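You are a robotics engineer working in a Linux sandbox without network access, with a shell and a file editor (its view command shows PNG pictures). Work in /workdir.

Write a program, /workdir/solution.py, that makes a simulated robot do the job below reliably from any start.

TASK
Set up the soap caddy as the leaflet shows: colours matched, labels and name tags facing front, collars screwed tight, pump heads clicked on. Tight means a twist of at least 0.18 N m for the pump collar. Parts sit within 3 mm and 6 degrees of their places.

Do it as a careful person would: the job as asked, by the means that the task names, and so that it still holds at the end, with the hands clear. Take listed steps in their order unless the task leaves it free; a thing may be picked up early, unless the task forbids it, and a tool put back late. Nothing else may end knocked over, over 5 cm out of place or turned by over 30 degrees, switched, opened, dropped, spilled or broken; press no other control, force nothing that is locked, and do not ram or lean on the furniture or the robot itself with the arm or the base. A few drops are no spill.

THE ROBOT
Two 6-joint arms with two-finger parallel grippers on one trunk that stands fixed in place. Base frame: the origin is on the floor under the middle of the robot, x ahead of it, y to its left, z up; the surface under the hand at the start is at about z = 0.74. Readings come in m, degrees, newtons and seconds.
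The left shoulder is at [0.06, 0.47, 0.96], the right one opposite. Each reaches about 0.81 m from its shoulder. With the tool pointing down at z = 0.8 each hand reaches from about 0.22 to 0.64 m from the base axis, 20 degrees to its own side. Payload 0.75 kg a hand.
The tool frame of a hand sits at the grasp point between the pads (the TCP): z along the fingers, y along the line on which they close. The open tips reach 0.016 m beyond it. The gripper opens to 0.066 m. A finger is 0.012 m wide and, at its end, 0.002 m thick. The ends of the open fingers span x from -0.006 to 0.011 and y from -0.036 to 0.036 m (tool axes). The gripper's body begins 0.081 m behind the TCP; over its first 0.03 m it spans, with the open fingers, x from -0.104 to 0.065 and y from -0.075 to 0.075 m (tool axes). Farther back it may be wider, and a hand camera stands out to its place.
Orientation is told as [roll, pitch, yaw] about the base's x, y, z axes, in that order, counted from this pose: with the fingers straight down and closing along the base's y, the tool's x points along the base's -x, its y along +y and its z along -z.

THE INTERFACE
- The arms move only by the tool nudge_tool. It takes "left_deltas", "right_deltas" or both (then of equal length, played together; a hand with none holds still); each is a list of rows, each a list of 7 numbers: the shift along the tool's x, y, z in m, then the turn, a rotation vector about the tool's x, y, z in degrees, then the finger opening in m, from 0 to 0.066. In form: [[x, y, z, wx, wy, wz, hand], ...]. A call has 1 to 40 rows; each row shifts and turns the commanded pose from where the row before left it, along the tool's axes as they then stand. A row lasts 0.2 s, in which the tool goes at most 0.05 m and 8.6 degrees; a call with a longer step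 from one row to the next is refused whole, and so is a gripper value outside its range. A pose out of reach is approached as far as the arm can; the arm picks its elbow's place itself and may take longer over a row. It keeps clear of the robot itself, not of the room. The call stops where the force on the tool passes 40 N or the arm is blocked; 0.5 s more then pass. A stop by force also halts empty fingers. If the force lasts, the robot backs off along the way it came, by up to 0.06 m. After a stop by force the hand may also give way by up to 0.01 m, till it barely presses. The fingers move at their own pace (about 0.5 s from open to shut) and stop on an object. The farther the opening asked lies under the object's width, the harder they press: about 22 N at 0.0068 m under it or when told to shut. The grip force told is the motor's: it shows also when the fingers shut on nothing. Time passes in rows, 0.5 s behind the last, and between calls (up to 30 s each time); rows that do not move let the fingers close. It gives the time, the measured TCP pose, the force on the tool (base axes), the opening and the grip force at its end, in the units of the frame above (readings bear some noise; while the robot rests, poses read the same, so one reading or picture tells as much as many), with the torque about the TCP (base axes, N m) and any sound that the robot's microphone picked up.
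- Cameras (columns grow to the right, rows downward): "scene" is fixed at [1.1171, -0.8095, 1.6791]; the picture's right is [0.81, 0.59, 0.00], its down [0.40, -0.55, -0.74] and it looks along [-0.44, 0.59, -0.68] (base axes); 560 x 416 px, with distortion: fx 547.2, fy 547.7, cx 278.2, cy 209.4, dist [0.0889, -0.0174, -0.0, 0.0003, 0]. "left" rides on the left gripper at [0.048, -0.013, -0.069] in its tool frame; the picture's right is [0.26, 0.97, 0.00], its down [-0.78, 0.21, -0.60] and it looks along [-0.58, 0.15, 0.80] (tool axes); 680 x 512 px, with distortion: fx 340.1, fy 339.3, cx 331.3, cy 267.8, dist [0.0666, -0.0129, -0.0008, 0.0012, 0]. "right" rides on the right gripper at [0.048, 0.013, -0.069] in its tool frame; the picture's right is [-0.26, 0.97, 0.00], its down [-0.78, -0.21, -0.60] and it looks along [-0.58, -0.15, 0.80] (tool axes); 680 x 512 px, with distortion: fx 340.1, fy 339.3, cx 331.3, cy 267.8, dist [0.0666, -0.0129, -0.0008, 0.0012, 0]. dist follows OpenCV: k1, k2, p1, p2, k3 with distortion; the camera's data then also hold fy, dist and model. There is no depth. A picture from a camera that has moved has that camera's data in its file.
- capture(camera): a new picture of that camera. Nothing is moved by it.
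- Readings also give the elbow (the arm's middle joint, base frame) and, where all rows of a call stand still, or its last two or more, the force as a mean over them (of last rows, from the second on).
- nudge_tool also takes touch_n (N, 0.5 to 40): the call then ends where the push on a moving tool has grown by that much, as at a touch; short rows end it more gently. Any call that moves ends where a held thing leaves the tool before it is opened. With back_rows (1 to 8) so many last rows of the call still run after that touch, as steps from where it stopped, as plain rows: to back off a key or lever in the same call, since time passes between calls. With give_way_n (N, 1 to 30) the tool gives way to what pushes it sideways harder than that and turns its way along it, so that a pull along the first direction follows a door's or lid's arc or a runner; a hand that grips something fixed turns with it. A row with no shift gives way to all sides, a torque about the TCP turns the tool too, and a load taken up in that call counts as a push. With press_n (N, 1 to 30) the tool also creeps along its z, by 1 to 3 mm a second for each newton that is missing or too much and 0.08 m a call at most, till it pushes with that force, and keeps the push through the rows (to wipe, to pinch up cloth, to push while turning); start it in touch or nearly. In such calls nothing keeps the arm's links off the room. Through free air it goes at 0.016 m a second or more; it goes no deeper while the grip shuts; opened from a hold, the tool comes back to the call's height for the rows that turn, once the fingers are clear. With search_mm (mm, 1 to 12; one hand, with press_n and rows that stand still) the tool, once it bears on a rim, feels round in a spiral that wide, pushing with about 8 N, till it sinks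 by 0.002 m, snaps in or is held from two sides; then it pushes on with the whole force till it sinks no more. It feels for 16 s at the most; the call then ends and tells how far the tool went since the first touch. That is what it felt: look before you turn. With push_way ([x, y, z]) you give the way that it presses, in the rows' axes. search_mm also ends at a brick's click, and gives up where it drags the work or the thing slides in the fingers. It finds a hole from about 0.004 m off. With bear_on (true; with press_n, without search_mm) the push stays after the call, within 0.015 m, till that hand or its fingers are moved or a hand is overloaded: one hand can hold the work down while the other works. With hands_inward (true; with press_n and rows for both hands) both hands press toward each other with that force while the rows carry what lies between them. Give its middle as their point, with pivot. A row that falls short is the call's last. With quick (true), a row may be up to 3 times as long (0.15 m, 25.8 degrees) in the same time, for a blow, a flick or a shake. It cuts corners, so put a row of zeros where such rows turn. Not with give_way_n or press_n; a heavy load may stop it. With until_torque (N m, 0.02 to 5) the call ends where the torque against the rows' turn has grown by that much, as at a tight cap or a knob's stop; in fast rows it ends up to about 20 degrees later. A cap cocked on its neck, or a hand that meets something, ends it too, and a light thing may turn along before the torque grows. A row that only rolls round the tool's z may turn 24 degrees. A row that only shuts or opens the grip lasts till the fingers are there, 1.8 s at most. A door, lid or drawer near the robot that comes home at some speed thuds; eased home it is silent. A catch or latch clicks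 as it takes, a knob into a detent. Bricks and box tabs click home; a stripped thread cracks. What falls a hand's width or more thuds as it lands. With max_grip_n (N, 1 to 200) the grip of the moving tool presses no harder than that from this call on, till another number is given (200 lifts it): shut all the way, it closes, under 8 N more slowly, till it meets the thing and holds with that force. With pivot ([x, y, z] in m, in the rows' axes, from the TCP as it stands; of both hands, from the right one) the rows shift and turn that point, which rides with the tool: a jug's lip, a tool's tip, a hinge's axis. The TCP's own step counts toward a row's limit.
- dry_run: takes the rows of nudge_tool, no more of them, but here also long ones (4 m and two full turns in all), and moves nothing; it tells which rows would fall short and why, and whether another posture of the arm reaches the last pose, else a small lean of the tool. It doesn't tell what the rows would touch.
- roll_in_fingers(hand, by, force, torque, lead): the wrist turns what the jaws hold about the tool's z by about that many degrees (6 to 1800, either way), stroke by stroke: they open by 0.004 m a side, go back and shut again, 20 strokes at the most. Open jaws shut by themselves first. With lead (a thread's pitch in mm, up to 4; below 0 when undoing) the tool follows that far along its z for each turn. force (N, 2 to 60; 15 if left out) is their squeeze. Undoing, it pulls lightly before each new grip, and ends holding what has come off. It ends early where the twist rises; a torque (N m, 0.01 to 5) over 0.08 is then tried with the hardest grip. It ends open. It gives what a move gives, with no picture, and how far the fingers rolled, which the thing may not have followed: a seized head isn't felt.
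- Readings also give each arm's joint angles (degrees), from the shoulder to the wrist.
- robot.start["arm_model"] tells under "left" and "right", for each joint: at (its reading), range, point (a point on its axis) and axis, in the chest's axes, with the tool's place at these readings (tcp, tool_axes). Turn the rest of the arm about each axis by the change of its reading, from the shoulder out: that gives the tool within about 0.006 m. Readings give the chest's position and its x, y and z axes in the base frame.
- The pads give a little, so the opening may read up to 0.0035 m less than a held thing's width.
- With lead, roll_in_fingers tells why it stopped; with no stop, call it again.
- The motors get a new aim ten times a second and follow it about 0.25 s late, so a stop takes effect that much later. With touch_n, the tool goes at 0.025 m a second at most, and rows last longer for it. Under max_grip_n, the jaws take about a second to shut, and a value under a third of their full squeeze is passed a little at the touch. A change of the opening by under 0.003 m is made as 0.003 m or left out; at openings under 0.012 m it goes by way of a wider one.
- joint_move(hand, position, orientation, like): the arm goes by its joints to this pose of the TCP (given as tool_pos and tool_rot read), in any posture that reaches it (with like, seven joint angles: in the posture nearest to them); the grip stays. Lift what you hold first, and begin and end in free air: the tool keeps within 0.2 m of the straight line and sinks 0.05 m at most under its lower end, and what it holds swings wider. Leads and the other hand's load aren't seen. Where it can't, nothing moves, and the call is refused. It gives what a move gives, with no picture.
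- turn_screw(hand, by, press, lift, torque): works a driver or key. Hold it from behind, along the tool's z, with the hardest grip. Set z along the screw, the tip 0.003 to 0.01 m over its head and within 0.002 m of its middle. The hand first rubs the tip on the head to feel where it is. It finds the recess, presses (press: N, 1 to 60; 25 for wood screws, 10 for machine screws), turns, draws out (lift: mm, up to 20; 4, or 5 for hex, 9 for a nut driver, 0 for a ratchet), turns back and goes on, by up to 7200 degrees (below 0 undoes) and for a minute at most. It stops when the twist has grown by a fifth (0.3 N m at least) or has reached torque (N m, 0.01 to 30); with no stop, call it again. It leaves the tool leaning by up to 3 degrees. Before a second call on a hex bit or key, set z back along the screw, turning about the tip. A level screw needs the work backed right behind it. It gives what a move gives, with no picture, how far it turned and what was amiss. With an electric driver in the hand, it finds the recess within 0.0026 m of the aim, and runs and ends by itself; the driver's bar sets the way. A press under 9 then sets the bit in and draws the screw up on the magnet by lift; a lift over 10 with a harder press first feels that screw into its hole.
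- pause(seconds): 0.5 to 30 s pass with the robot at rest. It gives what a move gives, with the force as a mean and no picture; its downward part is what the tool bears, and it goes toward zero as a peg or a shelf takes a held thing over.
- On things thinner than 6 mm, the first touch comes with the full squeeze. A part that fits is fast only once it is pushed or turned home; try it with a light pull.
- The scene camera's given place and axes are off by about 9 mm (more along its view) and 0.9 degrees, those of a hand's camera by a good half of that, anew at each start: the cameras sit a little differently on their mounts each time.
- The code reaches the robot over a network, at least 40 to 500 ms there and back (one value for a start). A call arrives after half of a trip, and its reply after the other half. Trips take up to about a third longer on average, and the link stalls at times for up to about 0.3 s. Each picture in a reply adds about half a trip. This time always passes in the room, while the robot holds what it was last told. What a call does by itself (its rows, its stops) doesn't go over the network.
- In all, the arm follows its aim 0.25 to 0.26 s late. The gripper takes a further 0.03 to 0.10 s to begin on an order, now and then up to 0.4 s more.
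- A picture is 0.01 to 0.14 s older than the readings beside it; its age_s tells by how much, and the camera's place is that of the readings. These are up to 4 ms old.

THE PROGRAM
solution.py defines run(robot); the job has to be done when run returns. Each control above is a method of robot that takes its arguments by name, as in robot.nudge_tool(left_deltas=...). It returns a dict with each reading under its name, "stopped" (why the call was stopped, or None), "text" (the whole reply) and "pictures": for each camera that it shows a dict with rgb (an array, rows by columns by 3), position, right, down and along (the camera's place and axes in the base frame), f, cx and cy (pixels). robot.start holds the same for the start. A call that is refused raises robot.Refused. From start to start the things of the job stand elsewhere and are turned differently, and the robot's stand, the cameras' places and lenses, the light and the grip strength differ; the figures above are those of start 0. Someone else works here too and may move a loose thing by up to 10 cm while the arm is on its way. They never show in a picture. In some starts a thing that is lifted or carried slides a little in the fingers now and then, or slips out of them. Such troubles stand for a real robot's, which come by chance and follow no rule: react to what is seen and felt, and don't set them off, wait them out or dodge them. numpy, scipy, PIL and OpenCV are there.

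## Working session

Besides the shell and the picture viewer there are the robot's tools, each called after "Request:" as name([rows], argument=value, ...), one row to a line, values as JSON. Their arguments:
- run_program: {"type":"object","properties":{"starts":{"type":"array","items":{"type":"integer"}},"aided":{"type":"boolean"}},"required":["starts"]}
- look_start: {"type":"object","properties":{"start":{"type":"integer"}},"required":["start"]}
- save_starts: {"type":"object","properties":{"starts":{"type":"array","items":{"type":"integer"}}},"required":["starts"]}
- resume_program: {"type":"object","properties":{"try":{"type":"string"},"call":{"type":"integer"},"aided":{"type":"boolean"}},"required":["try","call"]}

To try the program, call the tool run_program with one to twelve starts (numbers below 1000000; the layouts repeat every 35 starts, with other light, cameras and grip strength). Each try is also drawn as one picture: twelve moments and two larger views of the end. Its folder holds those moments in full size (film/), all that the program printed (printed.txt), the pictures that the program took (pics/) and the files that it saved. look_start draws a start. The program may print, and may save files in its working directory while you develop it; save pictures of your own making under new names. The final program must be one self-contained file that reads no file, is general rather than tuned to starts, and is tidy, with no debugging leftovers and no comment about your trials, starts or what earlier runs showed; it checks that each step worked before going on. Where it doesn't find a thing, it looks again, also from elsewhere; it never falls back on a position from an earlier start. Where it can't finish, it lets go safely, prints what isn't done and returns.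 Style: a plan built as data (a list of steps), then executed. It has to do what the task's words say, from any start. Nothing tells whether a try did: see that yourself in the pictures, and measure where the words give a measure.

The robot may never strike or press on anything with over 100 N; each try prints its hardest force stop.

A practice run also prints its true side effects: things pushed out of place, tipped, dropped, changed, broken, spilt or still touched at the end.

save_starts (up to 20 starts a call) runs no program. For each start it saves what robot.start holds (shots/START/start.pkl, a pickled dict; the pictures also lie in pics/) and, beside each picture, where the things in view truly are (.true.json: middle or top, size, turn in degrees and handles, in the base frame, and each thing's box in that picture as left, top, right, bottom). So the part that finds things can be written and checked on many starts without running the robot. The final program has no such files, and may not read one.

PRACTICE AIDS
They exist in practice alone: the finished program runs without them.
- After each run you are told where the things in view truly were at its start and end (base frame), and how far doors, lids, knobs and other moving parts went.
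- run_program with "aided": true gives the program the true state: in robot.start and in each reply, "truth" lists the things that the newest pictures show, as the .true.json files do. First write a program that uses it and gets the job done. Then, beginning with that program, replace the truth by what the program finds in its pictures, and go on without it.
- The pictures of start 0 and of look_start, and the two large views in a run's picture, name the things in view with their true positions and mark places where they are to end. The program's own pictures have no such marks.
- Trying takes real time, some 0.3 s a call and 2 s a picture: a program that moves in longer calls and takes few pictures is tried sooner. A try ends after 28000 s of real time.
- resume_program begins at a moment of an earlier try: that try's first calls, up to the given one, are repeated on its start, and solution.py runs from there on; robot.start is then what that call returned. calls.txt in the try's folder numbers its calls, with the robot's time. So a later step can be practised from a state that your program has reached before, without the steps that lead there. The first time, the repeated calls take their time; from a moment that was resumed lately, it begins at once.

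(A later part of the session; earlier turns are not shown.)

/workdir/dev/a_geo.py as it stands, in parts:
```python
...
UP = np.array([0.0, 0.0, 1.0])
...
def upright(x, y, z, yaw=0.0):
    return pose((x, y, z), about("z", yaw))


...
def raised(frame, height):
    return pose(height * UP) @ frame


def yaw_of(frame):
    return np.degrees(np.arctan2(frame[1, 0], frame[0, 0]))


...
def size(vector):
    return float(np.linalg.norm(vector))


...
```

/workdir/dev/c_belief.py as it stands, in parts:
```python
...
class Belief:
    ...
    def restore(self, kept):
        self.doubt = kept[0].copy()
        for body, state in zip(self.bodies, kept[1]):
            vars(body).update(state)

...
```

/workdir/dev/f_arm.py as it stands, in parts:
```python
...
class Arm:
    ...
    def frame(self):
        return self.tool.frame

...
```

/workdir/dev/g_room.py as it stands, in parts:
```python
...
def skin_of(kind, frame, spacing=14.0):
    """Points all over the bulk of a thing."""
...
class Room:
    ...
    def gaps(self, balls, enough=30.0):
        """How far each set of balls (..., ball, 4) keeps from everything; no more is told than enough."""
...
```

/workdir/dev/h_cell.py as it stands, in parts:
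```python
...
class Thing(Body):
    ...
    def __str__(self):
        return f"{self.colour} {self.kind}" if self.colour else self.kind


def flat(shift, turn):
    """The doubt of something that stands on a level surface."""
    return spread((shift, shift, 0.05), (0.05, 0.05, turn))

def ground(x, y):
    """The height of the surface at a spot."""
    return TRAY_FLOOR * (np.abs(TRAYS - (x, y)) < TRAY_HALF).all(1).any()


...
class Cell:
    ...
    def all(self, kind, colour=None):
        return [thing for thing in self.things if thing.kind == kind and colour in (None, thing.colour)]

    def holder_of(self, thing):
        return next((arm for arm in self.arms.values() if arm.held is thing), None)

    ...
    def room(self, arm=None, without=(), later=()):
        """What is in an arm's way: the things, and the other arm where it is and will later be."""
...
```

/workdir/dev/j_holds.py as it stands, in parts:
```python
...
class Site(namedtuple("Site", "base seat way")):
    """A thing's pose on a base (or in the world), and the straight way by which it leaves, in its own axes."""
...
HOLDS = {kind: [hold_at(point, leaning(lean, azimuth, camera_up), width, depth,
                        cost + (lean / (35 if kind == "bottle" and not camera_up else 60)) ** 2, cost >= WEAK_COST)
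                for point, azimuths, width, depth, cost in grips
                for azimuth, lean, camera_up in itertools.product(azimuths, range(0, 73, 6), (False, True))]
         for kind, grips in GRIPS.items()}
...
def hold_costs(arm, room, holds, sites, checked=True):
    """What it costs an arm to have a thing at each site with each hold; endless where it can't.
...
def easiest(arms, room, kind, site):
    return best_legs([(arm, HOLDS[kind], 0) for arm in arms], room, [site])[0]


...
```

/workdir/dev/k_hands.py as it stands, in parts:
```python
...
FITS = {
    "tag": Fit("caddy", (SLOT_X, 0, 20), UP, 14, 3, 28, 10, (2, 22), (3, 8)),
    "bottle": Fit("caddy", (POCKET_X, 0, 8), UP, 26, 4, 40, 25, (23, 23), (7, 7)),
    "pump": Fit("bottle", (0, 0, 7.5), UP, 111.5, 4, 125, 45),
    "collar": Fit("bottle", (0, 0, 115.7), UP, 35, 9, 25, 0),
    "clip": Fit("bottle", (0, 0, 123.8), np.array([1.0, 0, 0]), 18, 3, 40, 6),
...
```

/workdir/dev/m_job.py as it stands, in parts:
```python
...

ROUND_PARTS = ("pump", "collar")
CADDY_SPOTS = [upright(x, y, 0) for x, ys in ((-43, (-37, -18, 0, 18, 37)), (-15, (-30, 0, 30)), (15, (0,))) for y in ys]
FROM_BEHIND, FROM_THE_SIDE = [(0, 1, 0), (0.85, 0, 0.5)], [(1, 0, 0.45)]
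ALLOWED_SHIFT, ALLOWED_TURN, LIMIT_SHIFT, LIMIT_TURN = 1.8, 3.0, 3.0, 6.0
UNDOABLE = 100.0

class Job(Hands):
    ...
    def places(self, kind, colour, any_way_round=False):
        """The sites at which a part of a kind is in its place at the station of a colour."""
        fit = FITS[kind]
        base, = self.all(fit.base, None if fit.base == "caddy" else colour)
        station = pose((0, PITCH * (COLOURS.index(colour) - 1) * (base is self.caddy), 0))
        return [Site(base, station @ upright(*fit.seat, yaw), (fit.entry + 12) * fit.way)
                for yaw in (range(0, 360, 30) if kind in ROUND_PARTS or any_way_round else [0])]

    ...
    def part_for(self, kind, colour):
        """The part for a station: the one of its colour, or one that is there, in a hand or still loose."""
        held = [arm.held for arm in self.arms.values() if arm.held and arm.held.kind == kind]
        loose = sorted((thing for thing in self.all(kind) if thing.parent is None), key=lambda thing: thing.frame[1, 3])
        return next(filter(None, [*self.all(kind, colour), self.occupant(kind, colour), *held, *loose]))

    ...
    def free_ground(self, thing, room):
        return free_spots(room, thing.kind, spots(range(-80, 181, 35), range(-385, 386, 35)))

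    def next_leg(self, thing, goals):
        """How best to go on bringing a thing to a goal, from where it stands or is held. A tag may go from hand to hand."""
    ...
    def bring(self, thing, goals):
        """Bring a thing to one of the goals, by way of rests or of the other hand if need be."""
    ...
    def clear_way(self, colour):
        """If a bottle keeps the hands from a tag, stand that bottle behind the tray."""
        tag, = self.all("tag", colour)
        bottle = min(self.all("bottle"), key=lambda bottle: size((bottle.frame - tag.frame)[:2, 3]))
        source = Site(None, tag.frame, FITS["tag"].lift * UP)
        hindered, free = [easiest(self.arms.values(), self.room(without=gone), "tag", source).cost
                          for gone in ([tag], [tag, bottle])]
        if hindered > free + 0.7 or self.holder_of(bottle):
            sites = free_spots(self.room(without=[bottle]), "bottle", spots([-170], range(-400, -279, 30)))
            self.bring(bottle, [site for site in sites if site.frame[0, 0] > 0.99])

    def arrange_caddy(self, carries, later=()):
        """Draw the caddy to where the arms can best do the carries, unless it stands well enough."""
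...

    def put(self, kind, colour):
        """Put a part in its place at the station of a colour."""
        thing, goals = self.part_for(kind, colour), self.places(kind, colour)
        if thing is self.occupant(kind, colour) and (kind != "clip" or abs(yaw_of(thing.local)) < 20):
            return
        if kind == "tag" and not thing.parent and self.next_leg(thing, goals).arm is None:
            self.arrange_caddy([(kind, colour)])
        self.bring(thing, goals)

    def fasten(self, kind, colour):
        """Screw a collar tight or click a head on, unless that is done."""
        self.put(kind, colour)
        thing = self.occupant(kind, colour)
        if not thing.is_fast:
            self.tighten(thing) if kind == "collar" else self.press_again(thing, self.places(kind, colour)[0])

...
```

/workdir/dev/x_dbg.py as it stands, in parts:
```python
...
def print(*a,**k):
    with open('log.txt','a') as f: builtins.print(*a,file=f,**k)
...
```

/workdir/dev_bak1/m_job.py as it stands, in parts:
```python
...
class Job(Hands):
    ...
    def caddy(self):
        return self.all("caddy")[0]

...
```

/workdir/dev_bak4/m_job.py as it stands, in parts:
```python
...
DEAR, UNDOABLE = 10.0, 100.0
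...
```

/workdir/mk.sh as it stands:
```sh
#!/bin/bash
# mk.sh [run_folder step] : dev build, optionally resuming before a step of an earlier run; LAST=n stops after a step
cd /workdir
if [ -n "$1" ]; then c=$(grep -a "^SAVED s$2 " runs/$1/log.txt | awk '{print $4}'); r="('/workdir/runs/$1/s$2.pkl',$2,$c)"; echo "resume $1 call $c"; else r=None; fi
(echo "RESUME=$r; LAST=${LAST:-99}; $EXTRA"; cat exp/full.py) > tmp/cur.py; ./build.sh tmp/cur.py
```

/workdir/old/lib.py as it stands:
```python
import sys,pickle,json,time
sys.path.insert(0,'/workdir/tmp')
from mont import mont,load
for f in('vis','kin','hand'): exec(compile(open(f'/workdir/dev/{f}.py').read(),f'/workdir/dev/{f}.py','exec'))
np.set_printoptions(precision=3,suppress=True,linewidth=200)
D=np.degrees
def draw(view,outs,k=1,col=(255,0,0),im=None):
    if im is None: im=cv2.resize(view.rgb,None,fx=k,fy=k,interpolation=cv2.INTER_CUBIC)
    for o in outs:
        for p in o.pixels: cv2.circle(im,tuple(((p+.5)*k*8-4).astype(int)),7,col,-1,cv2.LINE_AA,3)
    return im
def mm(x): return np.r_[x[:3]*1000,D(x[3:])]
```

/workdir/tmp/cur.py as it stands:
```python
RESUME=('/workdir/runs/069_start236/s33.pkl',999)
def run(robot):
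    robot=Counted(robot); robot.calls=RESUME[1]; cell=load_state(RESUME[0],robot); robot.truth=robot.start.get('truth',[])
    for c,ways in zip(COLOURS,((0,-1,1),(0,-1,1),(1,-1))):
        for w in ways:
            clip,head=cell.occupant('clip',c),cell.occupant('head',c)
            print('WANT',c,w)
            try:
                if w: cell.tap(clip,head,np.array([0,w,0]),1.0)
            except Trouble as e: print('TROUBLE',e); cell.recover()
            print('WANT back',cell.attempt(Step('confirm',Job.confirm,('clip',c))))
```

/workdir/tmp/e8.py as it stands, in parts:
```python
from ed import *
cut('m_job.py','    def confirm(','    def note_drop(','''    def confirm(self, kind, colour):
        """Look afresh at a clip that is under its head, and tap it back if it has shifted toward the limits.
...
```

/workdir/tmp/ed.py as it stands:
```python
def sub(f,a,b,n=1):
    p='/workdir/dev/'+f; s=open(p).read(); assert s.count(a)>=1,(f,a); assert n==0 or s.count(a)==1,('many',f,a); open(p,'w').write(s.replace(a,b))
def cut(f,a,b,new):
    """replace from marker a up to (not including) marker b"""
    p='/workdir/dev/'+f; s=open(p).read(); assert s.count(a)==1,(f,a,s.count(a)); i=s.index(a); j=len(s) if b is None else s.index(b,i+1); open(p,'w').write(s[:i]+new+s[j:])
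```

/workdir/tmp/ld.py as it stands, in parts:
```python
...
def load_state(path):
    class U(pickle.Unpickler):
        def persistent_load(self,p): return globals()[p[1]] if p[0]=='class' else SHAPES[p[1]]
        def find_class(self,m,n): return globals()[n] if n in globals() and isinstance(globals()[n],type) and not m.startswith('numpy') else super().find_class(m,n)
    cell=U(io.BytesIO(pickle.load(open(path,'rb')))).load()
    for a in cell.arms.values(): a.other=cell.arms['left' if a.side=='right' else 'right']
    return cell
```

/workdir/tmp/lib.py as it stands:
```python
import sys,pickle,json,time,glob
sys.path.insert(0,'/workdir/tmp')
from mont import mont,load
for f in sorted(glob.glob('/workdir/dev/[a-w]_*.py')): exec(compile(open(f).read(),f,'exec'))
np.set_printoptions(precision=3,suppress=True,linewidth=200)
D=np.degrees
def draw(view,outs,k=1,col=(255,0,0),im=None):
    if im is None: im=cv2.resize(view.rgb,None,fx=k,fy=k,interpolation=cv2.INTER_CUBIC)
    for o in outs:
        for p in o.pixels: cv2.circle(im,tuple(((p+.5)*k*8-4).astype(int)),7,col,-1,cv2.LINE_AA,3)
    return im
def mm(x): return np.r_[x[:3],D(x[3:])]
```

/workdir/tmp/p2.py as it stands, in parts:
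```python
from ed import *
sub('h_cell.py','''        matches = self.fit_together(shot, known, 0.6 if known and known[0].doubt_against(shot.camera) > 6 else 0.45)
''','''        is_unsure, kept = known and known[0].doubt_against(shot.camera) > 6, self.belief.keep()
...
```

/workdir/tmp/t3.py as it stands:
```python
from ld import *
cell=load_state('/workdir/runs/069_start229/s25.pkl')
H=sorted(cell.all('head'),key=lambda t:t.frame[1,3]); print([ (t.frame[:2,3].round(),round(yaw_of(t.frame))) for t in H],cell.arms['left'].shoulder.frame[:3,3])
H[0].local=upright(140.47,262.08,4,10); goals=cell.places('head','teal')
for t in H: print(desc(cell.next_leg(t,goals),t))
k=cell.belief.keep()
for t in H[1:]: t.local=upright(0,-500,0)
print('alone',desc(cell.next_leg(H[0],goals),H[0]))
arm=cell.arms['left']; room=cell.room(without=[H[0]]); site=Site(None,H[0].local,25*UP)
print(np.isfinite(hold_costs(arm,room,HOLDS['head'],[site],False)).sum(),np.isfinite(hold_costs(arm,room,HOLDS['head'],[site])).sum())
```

```bash
cd /workdir/tmp && cat > e9.py <<'EOF'
from ed import *
sub('m_job.py','''    def put(self, kind, colour):''','''    def hindrance(self, thing, goals):
        """The loose neighbour that keeps the hands from a loose thing and can itself be fetched, if there is one."""
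        if thing.parent or self.holder_of(thing):
            return None
        hindered = self.next_leg(thing, goals).cost
        for other in sorted(self.things, key=thing.distance_to) if hindered > DEAR else ():
            if other.kind in STANDING_PARTS and not other.parent and 0 < thing.distance_to(other) < ELBOW_ROOM:
                source = Site(None, other.local, FITS[other.kind].lift * UP)
                other.local = raised(source.seat, -1000)
                free, other.local = self.next_leg(thing, goals).cost, source.seat
                if free < hindered - 4 and easiest(self.arms.values(), self.room(without=[other]), other.kind, source).arm:
                    return other
        return None

    def stand_apart(self, thing):
        """Stand a thing, facing front, on ground that is well away from the other parts."""
        others = [other for other in self.things if other is not thing and other.kind not in ("tray", "holder")]
        self.bring(thing, [site for site in self.free_ground(thing, self.room(without=[thing])) if site.frame[0, 0] > 0.99
                           and min(size((other.frame - site.frame)[:2, 3]) for other in others) > ELBOW_ROOM])

    def put(self, kind, colour):''')
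sub('m_job.py','''            self.arrange_caddy([(kind, colour)])
        self.bring(thing, goals)''','''            self.arrange_caddy([(kind, colour)])
        neighbour = self.hindrance(thing, goals)
        if str(neighbour) == str(thing):
            thing = neighbour
        elif neighbour:
            self.stand_apart(neighbour)
        self.bring(thing, goals)''')
sub('m_job.py','''ROUND_PARTS = ("pump", "collar")
''','''ROUND_PARTS, STANDING_PARTS = ("pump", "collar"), ("bottle", "collar", "clip", "head")
''')
sub('m_job.py','''UNDOABLE = 100.0''','''UNDOABLE, ELBOW_ROOM = 100.0, 95.0''')
sub('h_cell.py','''        return f"{self.colour} {self.kind}" if self.colour else self.kind
''','''        return f"{self.colour} {self.kind}" if self.colour else self.kind

    def distance_to(self, other):
        """How far off another thing or a site is, as seen from above."""
        return size((other.frame - self.frame)[:2, 3])
''')
sub('m_job.py','''and min(size((other.frame - site.frame)[:2, 3]) for other in others) > ELBOW_ROOM''','''and min(other.distance_to(site) for other in others) > ELBOW_ROOM''')
sub('m_job.py','''key=lambda bottle: size((bottle.frame - tag.frame)[:2, 3]))''','''key=tag.distance_to)''')
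EOF
python3 e9.py; cat ld.py; cat mv.py; cat ../dev/x_dbg.py; cat ../exp/full.py; nproc
```

```text
from stub import *
import io
def load_state(path):
    class U(pickle.Unpickler):
        def persistent_load(self,p): return globals()[p[1]] if p[0]=='class' else SHAPES[p[1]]
        def find_class(self,m,n): return globals()[n] if n in globals() and isinstance(globals()[n],type) and not m.startswith('numpy') else super().find_class(m,n)
    cell=U(io.BytesIO(pickle.load(open(path,'rb')))).load()
    for a in cell.arms.values(): a.other=cell.arms['left' if a.side=='right' else 'right']
    return cell
import glob,re,os,numpy as np
n=0
for f in sorted(glob.glob('runs/0[4-6][0-9]_start*/log.txt')):
    L=open(f,errors='ignore').read().split('\n')
    if not any(l.startswith('STEP 0 ') for l in L): continue
    n+=1; step=None
    for i,l in enumerate(L):
        if l.startswith('STEP'): step=int(l.split()[1])
        if l.startswith('   review') and step>0:
            hits=[]
            for k in L[i+1:i+60]:
                if k.startswith(('==','STEP','TROUBLE','   review')): break
                m=re.match(r'\s+hit (.*?) ([\d.]+) ([\d.]+) \[([^\]]*)\] (-?\d+)',k)
                if m: hits.append((float(m[3]),m[1],np.round([float(x) for x in m[4].split()[:2]]),m[5]))
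            if hits and max(h[0] for h in hits)>.6: print(f[5:17],step,*max(hits,key=lambda h:h[0]),'|',k[:70])
print(n)


import pickle, time, os, sys, traceback
np.set_printoptions(precision=2,suppress=True,linewidth=220)
D=np.degrees
import builtins
def print(*a,**k):
    with open('log.txt','a') as f: builtins.print(*a,file=f,**k)
def say(*a): print('FAILED',*a); builtins.print(*a)
def mm(x): return np.r_[x[:3],D(x[3:])]
NPIC=[0]; LOOKS=[]
def overlay(shot,things,name,k=1):
    im=shot.view.rgb.copy()
    for t in things:
        if getattr(t,'lost',False) or not shot.may_show(t): continue
        for p in shot.outline(t,spacing=5.).pixels: cv2.circle(im,tuple((p*8).astype(int)),5,(255,0,0) if getattr(t,'colour',0)!='orange' else (0,0,255),-1,cv2.LINE_AA,3)
    NPIC[0]+=1; cv2.putText(im,f'{NPIC[0]} {name}',(5,20),0,.6,(255,255,0),2)
    cv2.imwrite(f'o{NPIC[0]:03d}.jpg',im[...,::-1],[1,92])
_note=Arm.note; LOG=[]
_aim_at=Arm.aim_at
def aim_at(self,aim): self._abs=aim.copy(); _aim_at(self,aim)
Arm.aim_at=aim_at
def save_log(): pickle.dump(LOG,open('log.pkl','wb'))
def note(self,reply):
    _note(self,reply); LOG.append((self.side,self.joints,np.array(reply[self.side+'_ft_force']),np.array(reply[self.side+'_moment']),getattr(self,'_abs',None),self.ways.copy(),str(self.held),reply['time'])); self._abs=None
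    extra=[l for l in reply['text'].split('\n') if not l.startswith(('left_','right_','time','chest','right joints','left joints','stops so far'))]
    if extra: print('      !',reply['time'],extra)
Arm.note=note
def state(a): s=a.side; r=a.reply; return f"t={r['time']} F={np.array(r[s+'_ft_force'])} M={np.array(r[s+'_moment'])} w={a.width:.1f}/{r[s+'_finger_force']}"
def kit_of(truth):
    b=np.mean([t['centre'] for t in truth if t['name']=='square pump bottle'],0)*1000; p=np.mean([t['centre'] for t in truth if t['name']=='dip tube pump'],0)*1000
    d=p-b; yaw=np.arctan2(d[1],d[0])-np.arctan2(580,-22); R=spin([0,0,yaw]); o=b+R@[40,290,0]; o[2]=740
    return pose(o,R)
def dbg_survey(cell,shots):
    for sh in shots: overlay(sh,cell.things,'survey')
_look=Cell.look
def look(cell,arm,name=None,things=None):
    name=name or sys._getframe(1).f_code.co_name
    t=time.process_time(); before=arm.frame; m=_look(cell,arm,things)
    print('   look',NPIC[0]+1,name,'tool',mm(step_between(before,arm.frame)),arm.side[0],' '.join(f'{k}:{v:.2f}' for k,v in m.items() if v<.5 or k in(arm.held,arm.other.held) or k.kind=='caddy' or (name=='survey' and k.kind in('tray','rack','leaflet'))),f'{time.process_time()-t:.1f}s')
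    overlay(cell.last_shot,cell.things,name); back=inverse(arm.camera.frame)
    LOOKS.append(dict(n=NPIC[0],call=cell.robot.r_calls(),side=arm.side,width=arm.width,tool=back@arm.frame,cam=arm.camera.frame,things=[(t.kind,t.colour,back@t.frame,m.get(t),t is arm.held) for t in cell.things])); pickle.dump(LOOKS[-1],open('looks.pkl','ab')); return m
Cell.look=lambda cell,arm,things=None: look(cell,arm,sys._getframe(1).f_code.co_name,things)
def save_state(cell,name):
    r=cell.robot; cell.robot=None; cell.last_shot=None
    for a in cell.arms.values(): a.robot=None; a.reply={k:v for k,v in a.reply.items() if k!='pictures'}
    import copy
    pickle.dump(dump(cell),open(name+'.pkl','wb')); cell.robot=r
    for a in cell.arms.values(): a.robot=r
    print('SAVED',name,'call',r.calls)
def dump(cell):
    import io
    class P(pickle.Pickler):
        def persistent_id(self,o):
            if isinstance(o,type) and globals().get(o.__name__) is o and o.__module__==Cell.__module__: return ('class',o.__name__)
            if isinstance(o,Shape):
                for k,v in SHAPES.items():
                    if v is o: return ('shape',k)
    f=io.BytesIO(); P(f).dump(cell); return f.getvalue()
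def load_state(path,robot):
    import io
    class U(pickle.Unpickler):
        def persistent_load(self,p): return globals()[p[1]] if p[0]=='class' else SHAPES[p[1]]
    cell=U(io.BytesIO(pickle.load(open(path,'rb')))).load(); cell.robot=robot
    for a in cell.arms.values(): a.robot=robot; a.other=cell.arms['left' if a.side=='right' else 'right']
    return cell
class Counted:
    def __init__(s,r): s.r=r; s.calls=0; s.start=r.start; s.Refused=r.Refused
    def r_calls(s): return s.calls
    def __getattr__(s,n):
        f=getattr(s.r,n)
        def g(**k):
            r=f(**k); s.calls+=1
            if r.get('truth') and 'pictures' in r and r['pictures']: s.truth=r['truth']
            return r
        return g
def sweep(cell,arm,T): cell.travel(arm,arm.solve(T)[0])
def rel(a,b,T=np.eye(4)): return mm(step_between(T,inverse(b.frame)@a.frame))
def see(cell,a,P,d,rise,az=None,name='see',**k):
    q=cell.viewpoint(a,np.array(P,float),d,rise,[] if az is None else [about('z',az)[:,1]],**k); cell.travel(a,q); return look(cell,a,name)
def calib(cell):
    for a,g in((cell.arms['right'],-1),(cell.arms['left'],1)):
        a.relax()
        see(cell,a,(50,g*290,10),330,70,spare=140); see(cell,a,(60,g*260,10),260,55,90,spare=140); see(cell,a,(30,g*40,30),260,55); see(cell,a,(20,g*290,30),260,60,0,spare=140)

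def desc(leg,t):
    z=-(t.frame@leg.hold.tool)[:3,2]; return f"{leg.arm.side} lean {D(np.arccos(min(z[2],1))):.0f} az {D(np.arctan2(z[1],z[0]))%360:.0f} {'up' if leg.hold.tool[2,0]>0 else 'down'} w{leg.hold.width} cost {leg.cost:.2f}"
def inhand(a): return rel(a.held,a.tool,inverse(a.hold.tool))
NAME=dict(tag='name tag',bottle='square pump bottle',pump='dip tube pump',collar='pump collar',head='press-on pump head',clip='lock clip')
MID=dict(tag=(0,0,18),bottle=(0,0,59.5),pump=(0,0,71.5),collar=(0,0,8),head=(13.3,0,10.5),clip=(6.7,0,6))
def err(cell,t):
    c=[(carry(inverse(cell.K),1000*np.array(u['centre']))-carry(t.frame,MID[t.kind]),u) for u in getattr(cell.robot,'truth',[]) if u['name']==NAME[t.kind]]
    if not c: return 'no truth'
    e,u=min(c,key=lambda x:size(x[0])); return f"truth-belief {e}"
def dbg_shot(cell,arm,shot,name,*a):
    overlay(shot,cell.things,name); print('   look',NPIC[0],name,*a)
def dbg_held(cell,arm,shots,*a):
    for sh in shots: overlay(sh,cell.things,'held')
    print('   look',NPIC[0],'held'+'2'*(len(shots)-1),*a)
def put_in(cell,t,c):
    leg=cell.fetch(t,cell.places(t.kind,c)); cell.deposit(leg.arm,leg.site)
def tr(cell,*ts):
    out=[]
    for t in ts:
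        c=[carry(inverse(cell.K),1000*np.array(u['centre'])) for u in cell.robot.truth if u['name']==NAME[t.kind]]
        out.append(f"{t.kind} {min(c,key=lambda x:size(x-carry(t.frame,MID[t.kind]))).round(1) if c else None}")
    return ' '.join(out)
def yaws(cell,arm,force=False):
    if not YAWS or not cell.robot.start.get('truth') or not any(t.parent for t in cell.all('clip')): return ''
    old=cell.robot.truth; cell.robot.capture(camera='scene'); out=[]; T=cell.robot.truth; cell.robot.truth=old
    P=[(carry(inverse(cell.K),1000*np.array(u['centre'])),u) for u in T]; B=[(p,u) for p,u in P if u['name']==NAME['bottle']]
    for p,u in sorted(P,key=lambda x:(x[1]['name'],x[0][1])):
        if u['name'] in (NAME['clip'],NAME['head']) and p[2]>70 and B:
            q,v=min(B,key=lambda b:abs(b[0][1]-p[1])); k='clip' if 'clip' in u['name'] else 'head'; a=u['yaw']-90-yaw_of(cell.K)
            d=p-about('z',a)@MID[k]-q; out.append(f"{k[0]}({d[0]:.0f},{d[1]:.0f},{u['yaw']-v['yaw']:.0f}d)")
    return 'TRUE '+' '.join(out)
YAWS=True
Thing.failed_holds=[]

def fine(cell,b):
    if not YAWS or not cell.robot.start.get('truth'): return ''
    old=cell.robot.truth; cell.robot.capture(camera='scene'); T=cell.robot.truth; cell.robot.truth=old
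    P=[(carry(inverse(cell.K),1000*np.array(u['centre'])),u) for u in T]; B=[(p,u) for p,u in P if u['name']==NAME['bottle']]
    if not B: return ''
    q,v=min(B,key=lambda x:size((x[0]-b.frame[:3,3])[:2])); out=[f"FINE B({q[0]:.1f},{q[1]:.1f} t{v['tilt']})"]
    for k in ('clip','head'):
        for p,u in P:
            if u['name']==NAME[k] and size((p-q)[:2])<35:
                d=p-about('z',u['yaw']-90-yaw_of(cell.K))@MID[k]-q+(0,0,59.5); out.append(f"{k[0]}({d[0]:.1f},{d[1]:.1f},{d[2]:.0f} y{u['yaw']-v['yaw']:.0f} t{u['tilt']})")
    return ' '.join(out).replace(' t0','')
_attempt=Job.attempt
def attempt(cell,step):
    k=PLAN.index(step)
    print('STEP',k,step.text,'call',cell.robot.calls,'t',max(a.reply['time'] for a in cell.arms.values()),'cpu',round(time.process_time()))
    trouble=_attempt(cell,step)
    if not trouble: save_state(cell,f's{k+1}')
    return trouble
Job.attempt=attempt
def run(robot):
    robot=Counted(robot); first=0
    if RESUME:
        first,robot.calls=RESUME[1:]; cell=load_state(RESUME[0],robot)
    else:
        cell=Job(robot,find_kit(robot.start['pictures']['scene']))
        cell.K=kit_of(robot.start['truth']) if 'truth' in robot.start else np.eye(4)
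    robot.truth=robot.start.get('truth',[])
    cell.work(PLAN[first:LAST+1])
    print('DONE','call',robot.calls,'t',max(a.reply['time'] for a in cell.arms.values()),'cpu',round(time.process_time()))
2
```

```bash
cd /workdir && python3 tmp/mv.py 2>&1 | tail -40
```

```text
047_start7/l 15 0.92 collar [ 69. 247.] 0 | == collar left lean 36 az 240 down w31.0 cost 0.92 [-45.19 -85.24 123.
048_start52/ 22 0.89 orange clip [ 130. -203.] 0 | == orange clip right lean 18 az 180 up w21.8 cost 0.29 [-48.42  34.04 
048_start52/ 29 0.93 purple clip [38. 95.] -26 | STEP 30 take the hands away call 779 t 1448.3 cpu 214
050_start54/ 25 0.93 head [ 32. 193.] 84 | == head left lean 6 az 129 down w23.6 cost 5.48 [ 40. 310.   4.] passe
050_start66/ 3 0.8 teal bottle [ -42. -293.] 7 | STEP 4 draw the caddy within reach for the tags call 74 t 202.1 cpu 99
051_start103 21 0.85 purple clip [  83. -178.] -107 | TROUBLE slide the purple lock clip on : the purple clip cannot be brou
051_start40/ 27 0.89 head [ 36. 346.] 56 | == head left lean 30 az 281 down w23.6 cost 3.23 [ 80.   104.49   0.  
051_start57/ 15 0.84 collar [-39. 271.] 0 | TROUBLE put a collar on the teal bottle : the collar cannot be brought
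051_start82/ 21 0.91 purple clip [  82. -274.] 0 | == purple clip right lean 30 az 180 down w21.8 cost 3.85 [-50.67  38.8
051_start92/ 22 0.85 orange clip [ 128. -188.] -13 | TROUBLE slide the orange lock clip on : the orange clip cannot be brou
054_start124 29 0.93 head [ 52. 375.] 33 | == head left lean 12 az 213 down w23.6 cost 0.09 [-48.23  86.72 145.04
057_start155 22 0.81 orange clip [ 164. -222.] -12 | == orange clip right lean 42 az 168 down w21.8 cost 1.38 [-50.14 -34.9
057_start159 25 0.9 head [ 50. 225.] 33 | == head left lean 6 az 168 down w23.6 cost 3.17 [ 60. 315.   4.] passe
062_start185 23 0.89 teal clip [ 134. -321.] -13 | == teal clip right lean 18 az 167 up w21.8 cost 0.23 [ -48.44 -102.61 
062_start192 21 0.86 purple clip [  99. -273.] 47 | == purple clip right lean 42 az 227 down w21.8 cost 4.08 [-50.48 106.9
062_start197 19 0.9 collar [ 23. 314.] 0 | == collar left lean 0 az 52 down w31.0 cost 0.01 [-52.84  72.65 124.2 
062_start197 21 0.94 purple clip [   1. -320.] -7 | == purple clip right lean 42 az 173 down w21.8 cost 3.74 [-50.25 -70.3
062_start206 29 0.93 head [112. 303.] -16 | == head left lean 18 az 149 down w23.6 cost 0.19 [-53.91  74.89 145.66
069_start226 27 0.93 head [ 37. 357.] 93 | == head left lean 36 az 273 down w23.6 cost 1.02 [-53.09 -35.98 145.51
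069_start229 25 0.93 head [140. 262.] 10 | TROUBLE click a head onto the teal bottle : the head cannot be brought
069_start233 17 0.77 collar [-25. 282.] 0 | == collar left lean 24 az 0 down w31.0 cost 1.04 [-49.91  35.9  123.92
069_start239 17 0.92 collar [ 43. 242.] 0 | == collar left lean 0 az 321 down w31.0 cost 0.01 [-54.53 -37.41 123.9
069_start239 29 0.83 head [ 42. 369.] -23 | == head left lean 0 az 325 down w23.6 cost 0.01 [-57.23  35.58 145.33]
069_start242 15 0.83 collar [-20. 227.] 0 | == collar left lean 24 az 15 down w31.0 cost 0.39 [ -45.56 -112.83  12
80
```

```bash
cd /workdir/tmp && cat stub.py && cat > t4.py <<'EOF'
from ld import *
import sys,glob,time
rng=np.random.default_rng(int(sys.argv[1]))
dirs=sorted(glob.glob('/workdir/runs/069_start*'))
t0=time.time(); n=0; bad=0; fixed=0
while time.time()-t0<200:
    d=dirs[rng.integers(len(dirs))]; st,kind,col=[(15,'collar','teal'),(21,'clip','purple'),(25,'head','teal')][rng.integers(3)]
    try: cell=load_state(f'{d}/s{st}.pkl')
    except FileNotFoundError: continue
    t=cell.part_for(kind,col); goals=cell.places(kind,col)
    room=cell.room(without=[t])
    for _ in range(100):
        a=rng.uniform(0,6.28); r=rng.uniform(30,100); x,y=t.frame[:2,3]+r*np.array([np.cos(a),np.sin(a)])
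        f=upright(x,y,ground(x,y),yaw_of(t.frame)+rng.uniform(-100,100))
        pts=skin_of(kind,f,4.); pts=pts[(pts[:,2]>11)]
        if room.gaps(np.c_[pts,np.zeros(len(pts))][None])[0]>3 and all(ground(*p[:2])==f[2,3] for p in pts): break
    t.local=f; t=cell.part_for(kind,col); n+=1
    c=cell.next_leg(t,goals).cost
    if c>DEAR:
        o=cell.hindrance(t,goals); msg=''
        if o is not None and str(o)!=str(t):
            others=[q for q in cell.things if q is not o and q.kind not in('tray','holder')]
            sites=[s for s in cell.free_ground(o,cell.room(without=[o])) if s.frame[0,0]>.99 and min(q.distance_to(s) for q in others)>ELBOW_ROOM]
            leg=cell.next_leg(o,sites); msg=f'{len(sites)} sites, cost {leg.cost:.1f} to {leg.site.frame[:2,3]}'
        elif o is not None: msg=f'instead {cell.next_leg(o,goals).cost:.1f}'
        print(d[-3:],t,t.frame[:2,3].round(),round(yaw_of(t.frame)),round(c,1),'->',o,msg,flush=True)
print(n)
EOF
cd /workdir && ./mk.sh && cd tmp && (python3 t4.py 1 > t4a.txt 2>&1 & python3 t4.py 2 > t4b.txt 2>&1; wait); cat t4a.txt t4b.txt
```

```text
from lib import *
def desc(leg,t):
    if leg.arm is None: return 'NONE'
    z=-(t.frame@leg.hold.tool)[:3,2]; return f"{leg.arm.side[0]}{D(np.arccos(min(z[2],1))):.0f}{'u' if leg.hold.tool[2,0]>0 else 'd'}:{leg.cost:.1f}"
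class Stub:
    def __init__(s,n): s.start=pickle.load(open(f'/workdir/shots/{n}/start.pkl','rb'))
def stub(n):
    tr=json.load(open(f'/workdir/shots/{n}/pics/000_scene.true.json'))['things']
    b=np.mean([t['centre'] for t in tr if t['name']=='square pump bottle'],0)*1000; p=np.mean([t['centre'] for t in tr if t['name']=='dip tube pump'],0)*1000
    d=p-b; yaw=np.arctan2(d[1],d[0])-np.arctan2(580,-22); o=b+spin([0,0,yaw])@[40,290,0]; o[2]=740; K=pose(o,spin([0,0,yaw]))
    cell=Job(Stub(n),K); cell.K=K
    def put(t,T): t.put(None,T,spread(0,0)); t.lost=False
    put(cell.all('caddy')[0],upright(30,0,0))
    for i,(k,yw,hy) in enumerate(zip((-1,0,1),(4,8,-6),(15,-10,0))):
        for kind,x,cols,a in(('bottle',-40,('purple','teal','orange'),yw),('tag',55,('orange','purple','teal'),0),('clip',130.3,('teal','orange','purple'),0)):
            put(cell.all(kind,cols[i])[0],upright(x,-290+k*85,4,a))
        put(cell.all('holder')[i],upright(55,-290+k*85,4)); put(cell.all('collar')[i],upright(35,290+k*85,4)); put(cell.all('head')[i],upright(115,290+k*85,4,hy))
    for kind,name,mid in(('collar','pump collar',0),('head','press-on pump head',13.3)):
        for t,u in zip(cell.all(kind),[u for u in tr if u['name']==name]):
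            c=carry(inverse(K),1000*np.array(u['centre'])); a=u['yaw']-90-D(yaw); near=min(cell.all(kind),key=lambda t:size(t.frame[:2,3]-c[:2])); put(near,upright(c[0],c[1],4,a)@pose((-mid,0,0)))
    cell.belief.doubt*=1e-4
    return cell
def mm(x): return np.r_[x[:3],np.degrees(x[3:])]
230 purple clip [ 169. -218.] 89 12.2 -> None 
235 purple clip [  91. -132.] -40 inf -> None 
224 purple clip [ 125. -124.] -44 inf -> None 
230 purple clip [  83. -219.] -68 11.4 -> None 
233 head [173. 135.] 10 inf -> None 
233 purple clip [ 181. -261.] 62 11.6 -> None 
224 purple clip [ 112. -124.] -50 inf -> None 
235 purple clip [ 171. -184.] -17 12.7 -> None 
221 purple clip [ 170. -241.] -96 11.6 -> None 
230 purple clip [ 172. -248.] -84 11.9 -> None 
233 purple clip [ 147. -179.] -87 11.8 -> None 
230 purple clip [ 148. -235.] -23 11.7 -> None 
242 purple clip [  97. -239.] -21 11.8 -> None 
221 purple clip [ 165. -196.] -84 12.1 -> None 
242 purple clip [ 111. -246.] -30 11.9 -> None 
242 purple clip [  97. -190.] 93 12.2 -> None 
235 purple clip [ 105. -124.] -7 12.0 -> None 
237 purple clip [ 116. -128.] -57 inf -> None 
230 head [138. 180.] 52 inf -> None 
235 purple clip [ 179. -125.] -69 inf -> None 
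226 purple clip [ 108. -111.] -48 14.7 -> None 
230 purple clip [ 161. -227.] -25 11.9 -> None 
236 purple clip [ 173. -202.] -38 13.4 -> None 
228 purple clip [ 174. -220.] -67 11.4 -> None 
224 purple clip [  99. -206.] -80 11.2 -> None 
235 purple clip [ 169. -254.] -100 11.9 -> None 
237 purple clip [ 117. -132.] 89 inf -> None 
242 purple clip [  81. -256.] -86 11.5 -> None 
226 purple clip [ 161. -221.] 64 12.2 -> None 
226 purple clip [ 186. -124.] 82 inf -> None 
233 collar [-36. 218.] 78 inf -> None 
233 purple clip [ 215. -162.] 90 13.5 -> None 
221 purple clip [ 161. -212.] -13 11.8 -> None 
224 purple clip [ 104. -190.] -64 11.3 -> None 
242 purple clip [  81. -126.] 72 inf -> None 
229 purple clip [ 149. -181.] 28 inf -> None 
236 purple clip [ 155. -251.] -53 12.5 -> None 
230 purple clip [ 160. -218.] 73 12.0 -> None 
144
226 purple clip [ 118. -241.] -80 11.8 -> None 
237 purple clip [ 160. -255.] 95 11.6 -> None 
236 purple clip [ 213. -259.] -89 inf -> None 
242 head [172. 142.] -74 inf -> None 
230 purple clip [ 219. -181.] 11 inf -> None 
233 head [187. 271.] 104 inf -> None 
224 purple clip [ 165. -178.] -87 13.2 -> None 
235 purple clip [ 112. -110.] -31 12.5 -> None 
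226 purple clip [ 103. -242.] 88 11.6 -> None 
221 purple clip [ 117. -258.] -1 11.4 -> orange clip 37 sites, cost 6.6 to [ -10. -210.]
224 purple clip [ 175. -269.] -55 11.6 -> None 
239 purple clip [  97. -121.] -59 inf -> None 
235 purple clip [  62. -136.] 47 12.2 -> None 
224 purple clip [ 175. -203.] -97 11.7 -> None 
237 head [185. 238.] -81 inf -> None 
229 purple clip [ 152. -230.] -8 14.2 -> None 
229 purple clip [ 134. -135.] 31 inf -> None 
229 collar [114. 171.] -71 inf -> None 
233 purple clip [ 191. -131.] 3 inf -> None 
233 collar [103. 173.] 52 inf -> None 
242 purple clip [ 222. -237.] 86 inf -> None 
230 purple clip [ 135. -243.] -91 11.5 -> None 
236 purple clip [ 179. -240.] 81 13.0 -> None 
239 purple clip [ 167. -114.] 24 inf -> None 
237 purple clip [ 127. -132.] -14 inf -> None 
226 purple clip [ 169. -210.] -20 12.5 -> None 
239 purple clip [  34. -228.] 97 10.7 -> None 
237 purple clip [ 169. -175.] -29 12.7 -> None 
236 purple clip [ 160. -234.] -66 12.2 -> None 
236 purple clip [  95. -218.] -45 11.6 -> None 
228 head [ 91. 179.] 16 inf -> None 
229 purple clip [  81. -254.] -90 12.9 -> None 
229 purple clip [  90. -207.] 70 15.1 -> None 
230 head [169. 138.] -41 inf -> None 
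230 purple clip [ 162. -240.] -50 11.9 -> None 
242 purple clip [  82. -184.] -53 inf -> None 
242 purple clip [ 224. -189.] 94 inf -> None 
239 purple clip [  94. -223.] -56 11.0 -> None 
228 purple clip [ 218. -215.] 88 inf -> None 
230 purple clip [ 221. -177.] 11 inf -> None 
224 purple clip [ 175. -256.] -96 11.5 -> None 
237 purple clip [  92. -125.] -95 11.6 -> None 
230 purple clip [ 227. -223.] -51 inf -> None 
226 purple clip [ 176. -134.] 19 inf -> None 
236 purple clip [ 173. -250.] 96 12.5 -> None 
230 purple clip [ 170. -204.] -24 12.3 -> None 
242 purple clip [ 159. -239.] -48 14.3 -> None 
193
```

```bash
cd /workdir/tmp && cat > e10.py <<'EOF'
from ed import *
cut('m_job.py','''    def hindrance(self, thing, goals):''','''    def stand_apart(self, thing):''','''    def hindrance(self, thing, goals):
        """The loose neighbour that keeps the hands from a loose thing and can itself be fetched, if there is one."""
        for other in sorted(self.things, key=thing.distance_to):
            if other.kind in STANDING_PARTS and not other.parent and 0 < thing.distance_to(other) < ELBOW_ROOM:
                source = Site(None, other.local, FITS[other.kind].lift * UP)
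                other.local = raised(source.seat, -1000)
                leg, other.local = self.next_leg(thing, goals), source.seat
                if leg.arm and easiest(self.arms.values(), self.room(without=[other]), other.kind, source).arm:
                    return other
        return None

''')
cut('m_job.py','''        if kind == "tag" and not thing.parent and self.next_leg''','''    def fasten(self''','''        if not thing.parent and self.next_leg(thing, goals).arm is None:
            neighbour = self.hindrance(thing, goals)
            if str(neighbour) == str(thing):
                thing = neighbour
            elif neighbour:
                self.stand_apart(neighbour)
            elif kind == "tag":
                self.arrange_caddy([(kind, colour)])
        self.bring(thing, goals)

''')
EOF
python3 e10.py; cd ..; sed -n '/def hindrance/,/def check/p' dev/m_job.py; ./mk.sh; cd tmp; cat >> t3.py <<'EOF'
cell.belief.restore(k); print(cell.hindrance(H[0],goals).frame[:2,3])
EOF
python3 t3.py; cat > t5.py <<'EOF'
from ld import *
for s,st,kind,col,x,y,a in((230,25,'head','teal',138,180,52),(228,25,'head','teal',91,179,16),(229,21,'clip','purple',149,-181,28),(242,21,'clip','purple',82,-184,-53),(237,25,'head','teal',185,238,-81),(233,15,'collar','teal',-36,218,0)):
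    cell=load_state(f'/workdir/runs/069_start{s}/s{st}.pkl'); t=cell.part_for(kind,col); t.local=upright(x,y,4,a)
    room=cell.room(without=[t]); site=Site(None,t.local,FITS[kind].lift*UP)
    print(s,kind,[ (a.side,a.shoulder.frame[:3,3].round(),np.isfinite(hold_costs(a,room,HOLDS[kind],[site],False)).sum(),np.isfinite(hold_costs(a,room,HOLDS[kind],[site])).sum()) for a in cell.arms.values()],cell.caddy.frame[:2,3].round())
EOF
python3 t5.py
```

```text
    def hindrance(self, thing, goals):
        """The loose neighbour that keeps the hands from a loose thing and can itself be fetched, if there is one."""
        for other in sorted(self.things, key=thing.distance_to):
            if other.kind in STANDING_PARTS and not other.parent and 0 < thing.distance_to(other) < ELBOW_ROOM:
                source = Site(None, other.local, FITS[other.kind].lift * UP)
                other.local = raised(source.seat, -1000)
                leg, other.local = self.next_leg(thing, goals), source.seat
                if leg.arm and easiest(self.arms.values(), self.room(without=[other]), other.kind, source).arm:
                    return other
        return None

    def stand_apart(self, thing):
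        """Stand a thing, facing front, on ground that is well away from the other parts."""
        others = [other for other in self.things if other is not thing and other.kind not in ("tray", "holder")]
        self.bring(thing, [site for site in self.free_ground(thing, self.room(without=[thing])) if site.frame[0, 0] > 0.99
                           and min(other.distance_to(site) for other in others) > ELBOW_ROOM])

    def put(self, kind, colour):
        """Put a part in its place at the station of a colour."""
        thing, goals = self.part_for(kind, colour), self.places(kind, colour)
        if thing is self.occupant(kind, colour) and (kind != "clip" or abs(yaw_of(thing.local)) < 20):
            return
        if not thing.parent and self.next_leg(thing, goals).arm is None:
            neighbour = self.hindrance(thing, goals)
            if str(neighbour) == str(thing):
                thing = neighbour
            elif neighbour:
                self.stand_apart(neighbour)
            elif kind == "tag":
                self.arrange_caddy([(kind, colour)])
        self.bring(thing, goals)

    def fasten(self, kind, colour):
        """Screw a collar tight or click a head on, unless that is done."""
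        self.put(kind, colour)
        thing = self.occupant(kind, colour)
        if not thing.is_fast:
            self.tighten(thing) if kind == "collar" else self.press_again(thing, self.places(kind, colour)[0])

    def check(self, kind, colour):
[(array([115., 205.]), 15), (array([115., 290.]), -10), (array([115., 375.]), 0)] [-498.855  429.189  218.968]
NONE
l36d:0.7
l36d:1.5
alone l30d:0.9
73 39
[114.657 289.904]
230 head [('right', array([-460., -516.,  219.]), np.int64(0), np.int64(0)), ('left', array([-466.,  427.,  219.]), np.int64(32), np.int64(0))] [-42. -34.]
228 head [('right', array([-453., -435.,  220.]), np.int64(0), np.int64(0)), ('left', array([-439.,  500.,  219.]), np.int64(86), np.int64(0))] [-40.  30.]
229 clip [('right', array([-506., -513.,  220.]), np.int64(0), np.int64(0)), ('left', array([-498.,  429.,  219.]), np.int64(0), np.int64(0))] [-40.  15.]
242 clip [('right', array([-466., -595.,  219.]), np.int64(31), np.int64(0)), ('left', array([-455.,  348.,  219.]), np.int64(0), np.int64(0))] [-37. -41.]
237 head [('right', array([-448., -525.,  219.]), np.int64(0), np.int64(0)), ('left', array([-463.,  417.,  218.]), np.int64(31), np.int64(1))] [-44.  18.]
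233 collar [('right', array([-459., -399.,  221.]), np.int64(0), np.int64(0)), ('left', array([-463.,  539.,  217.]), np.int64(394), np.int64(0))] [-39.  37.]
```

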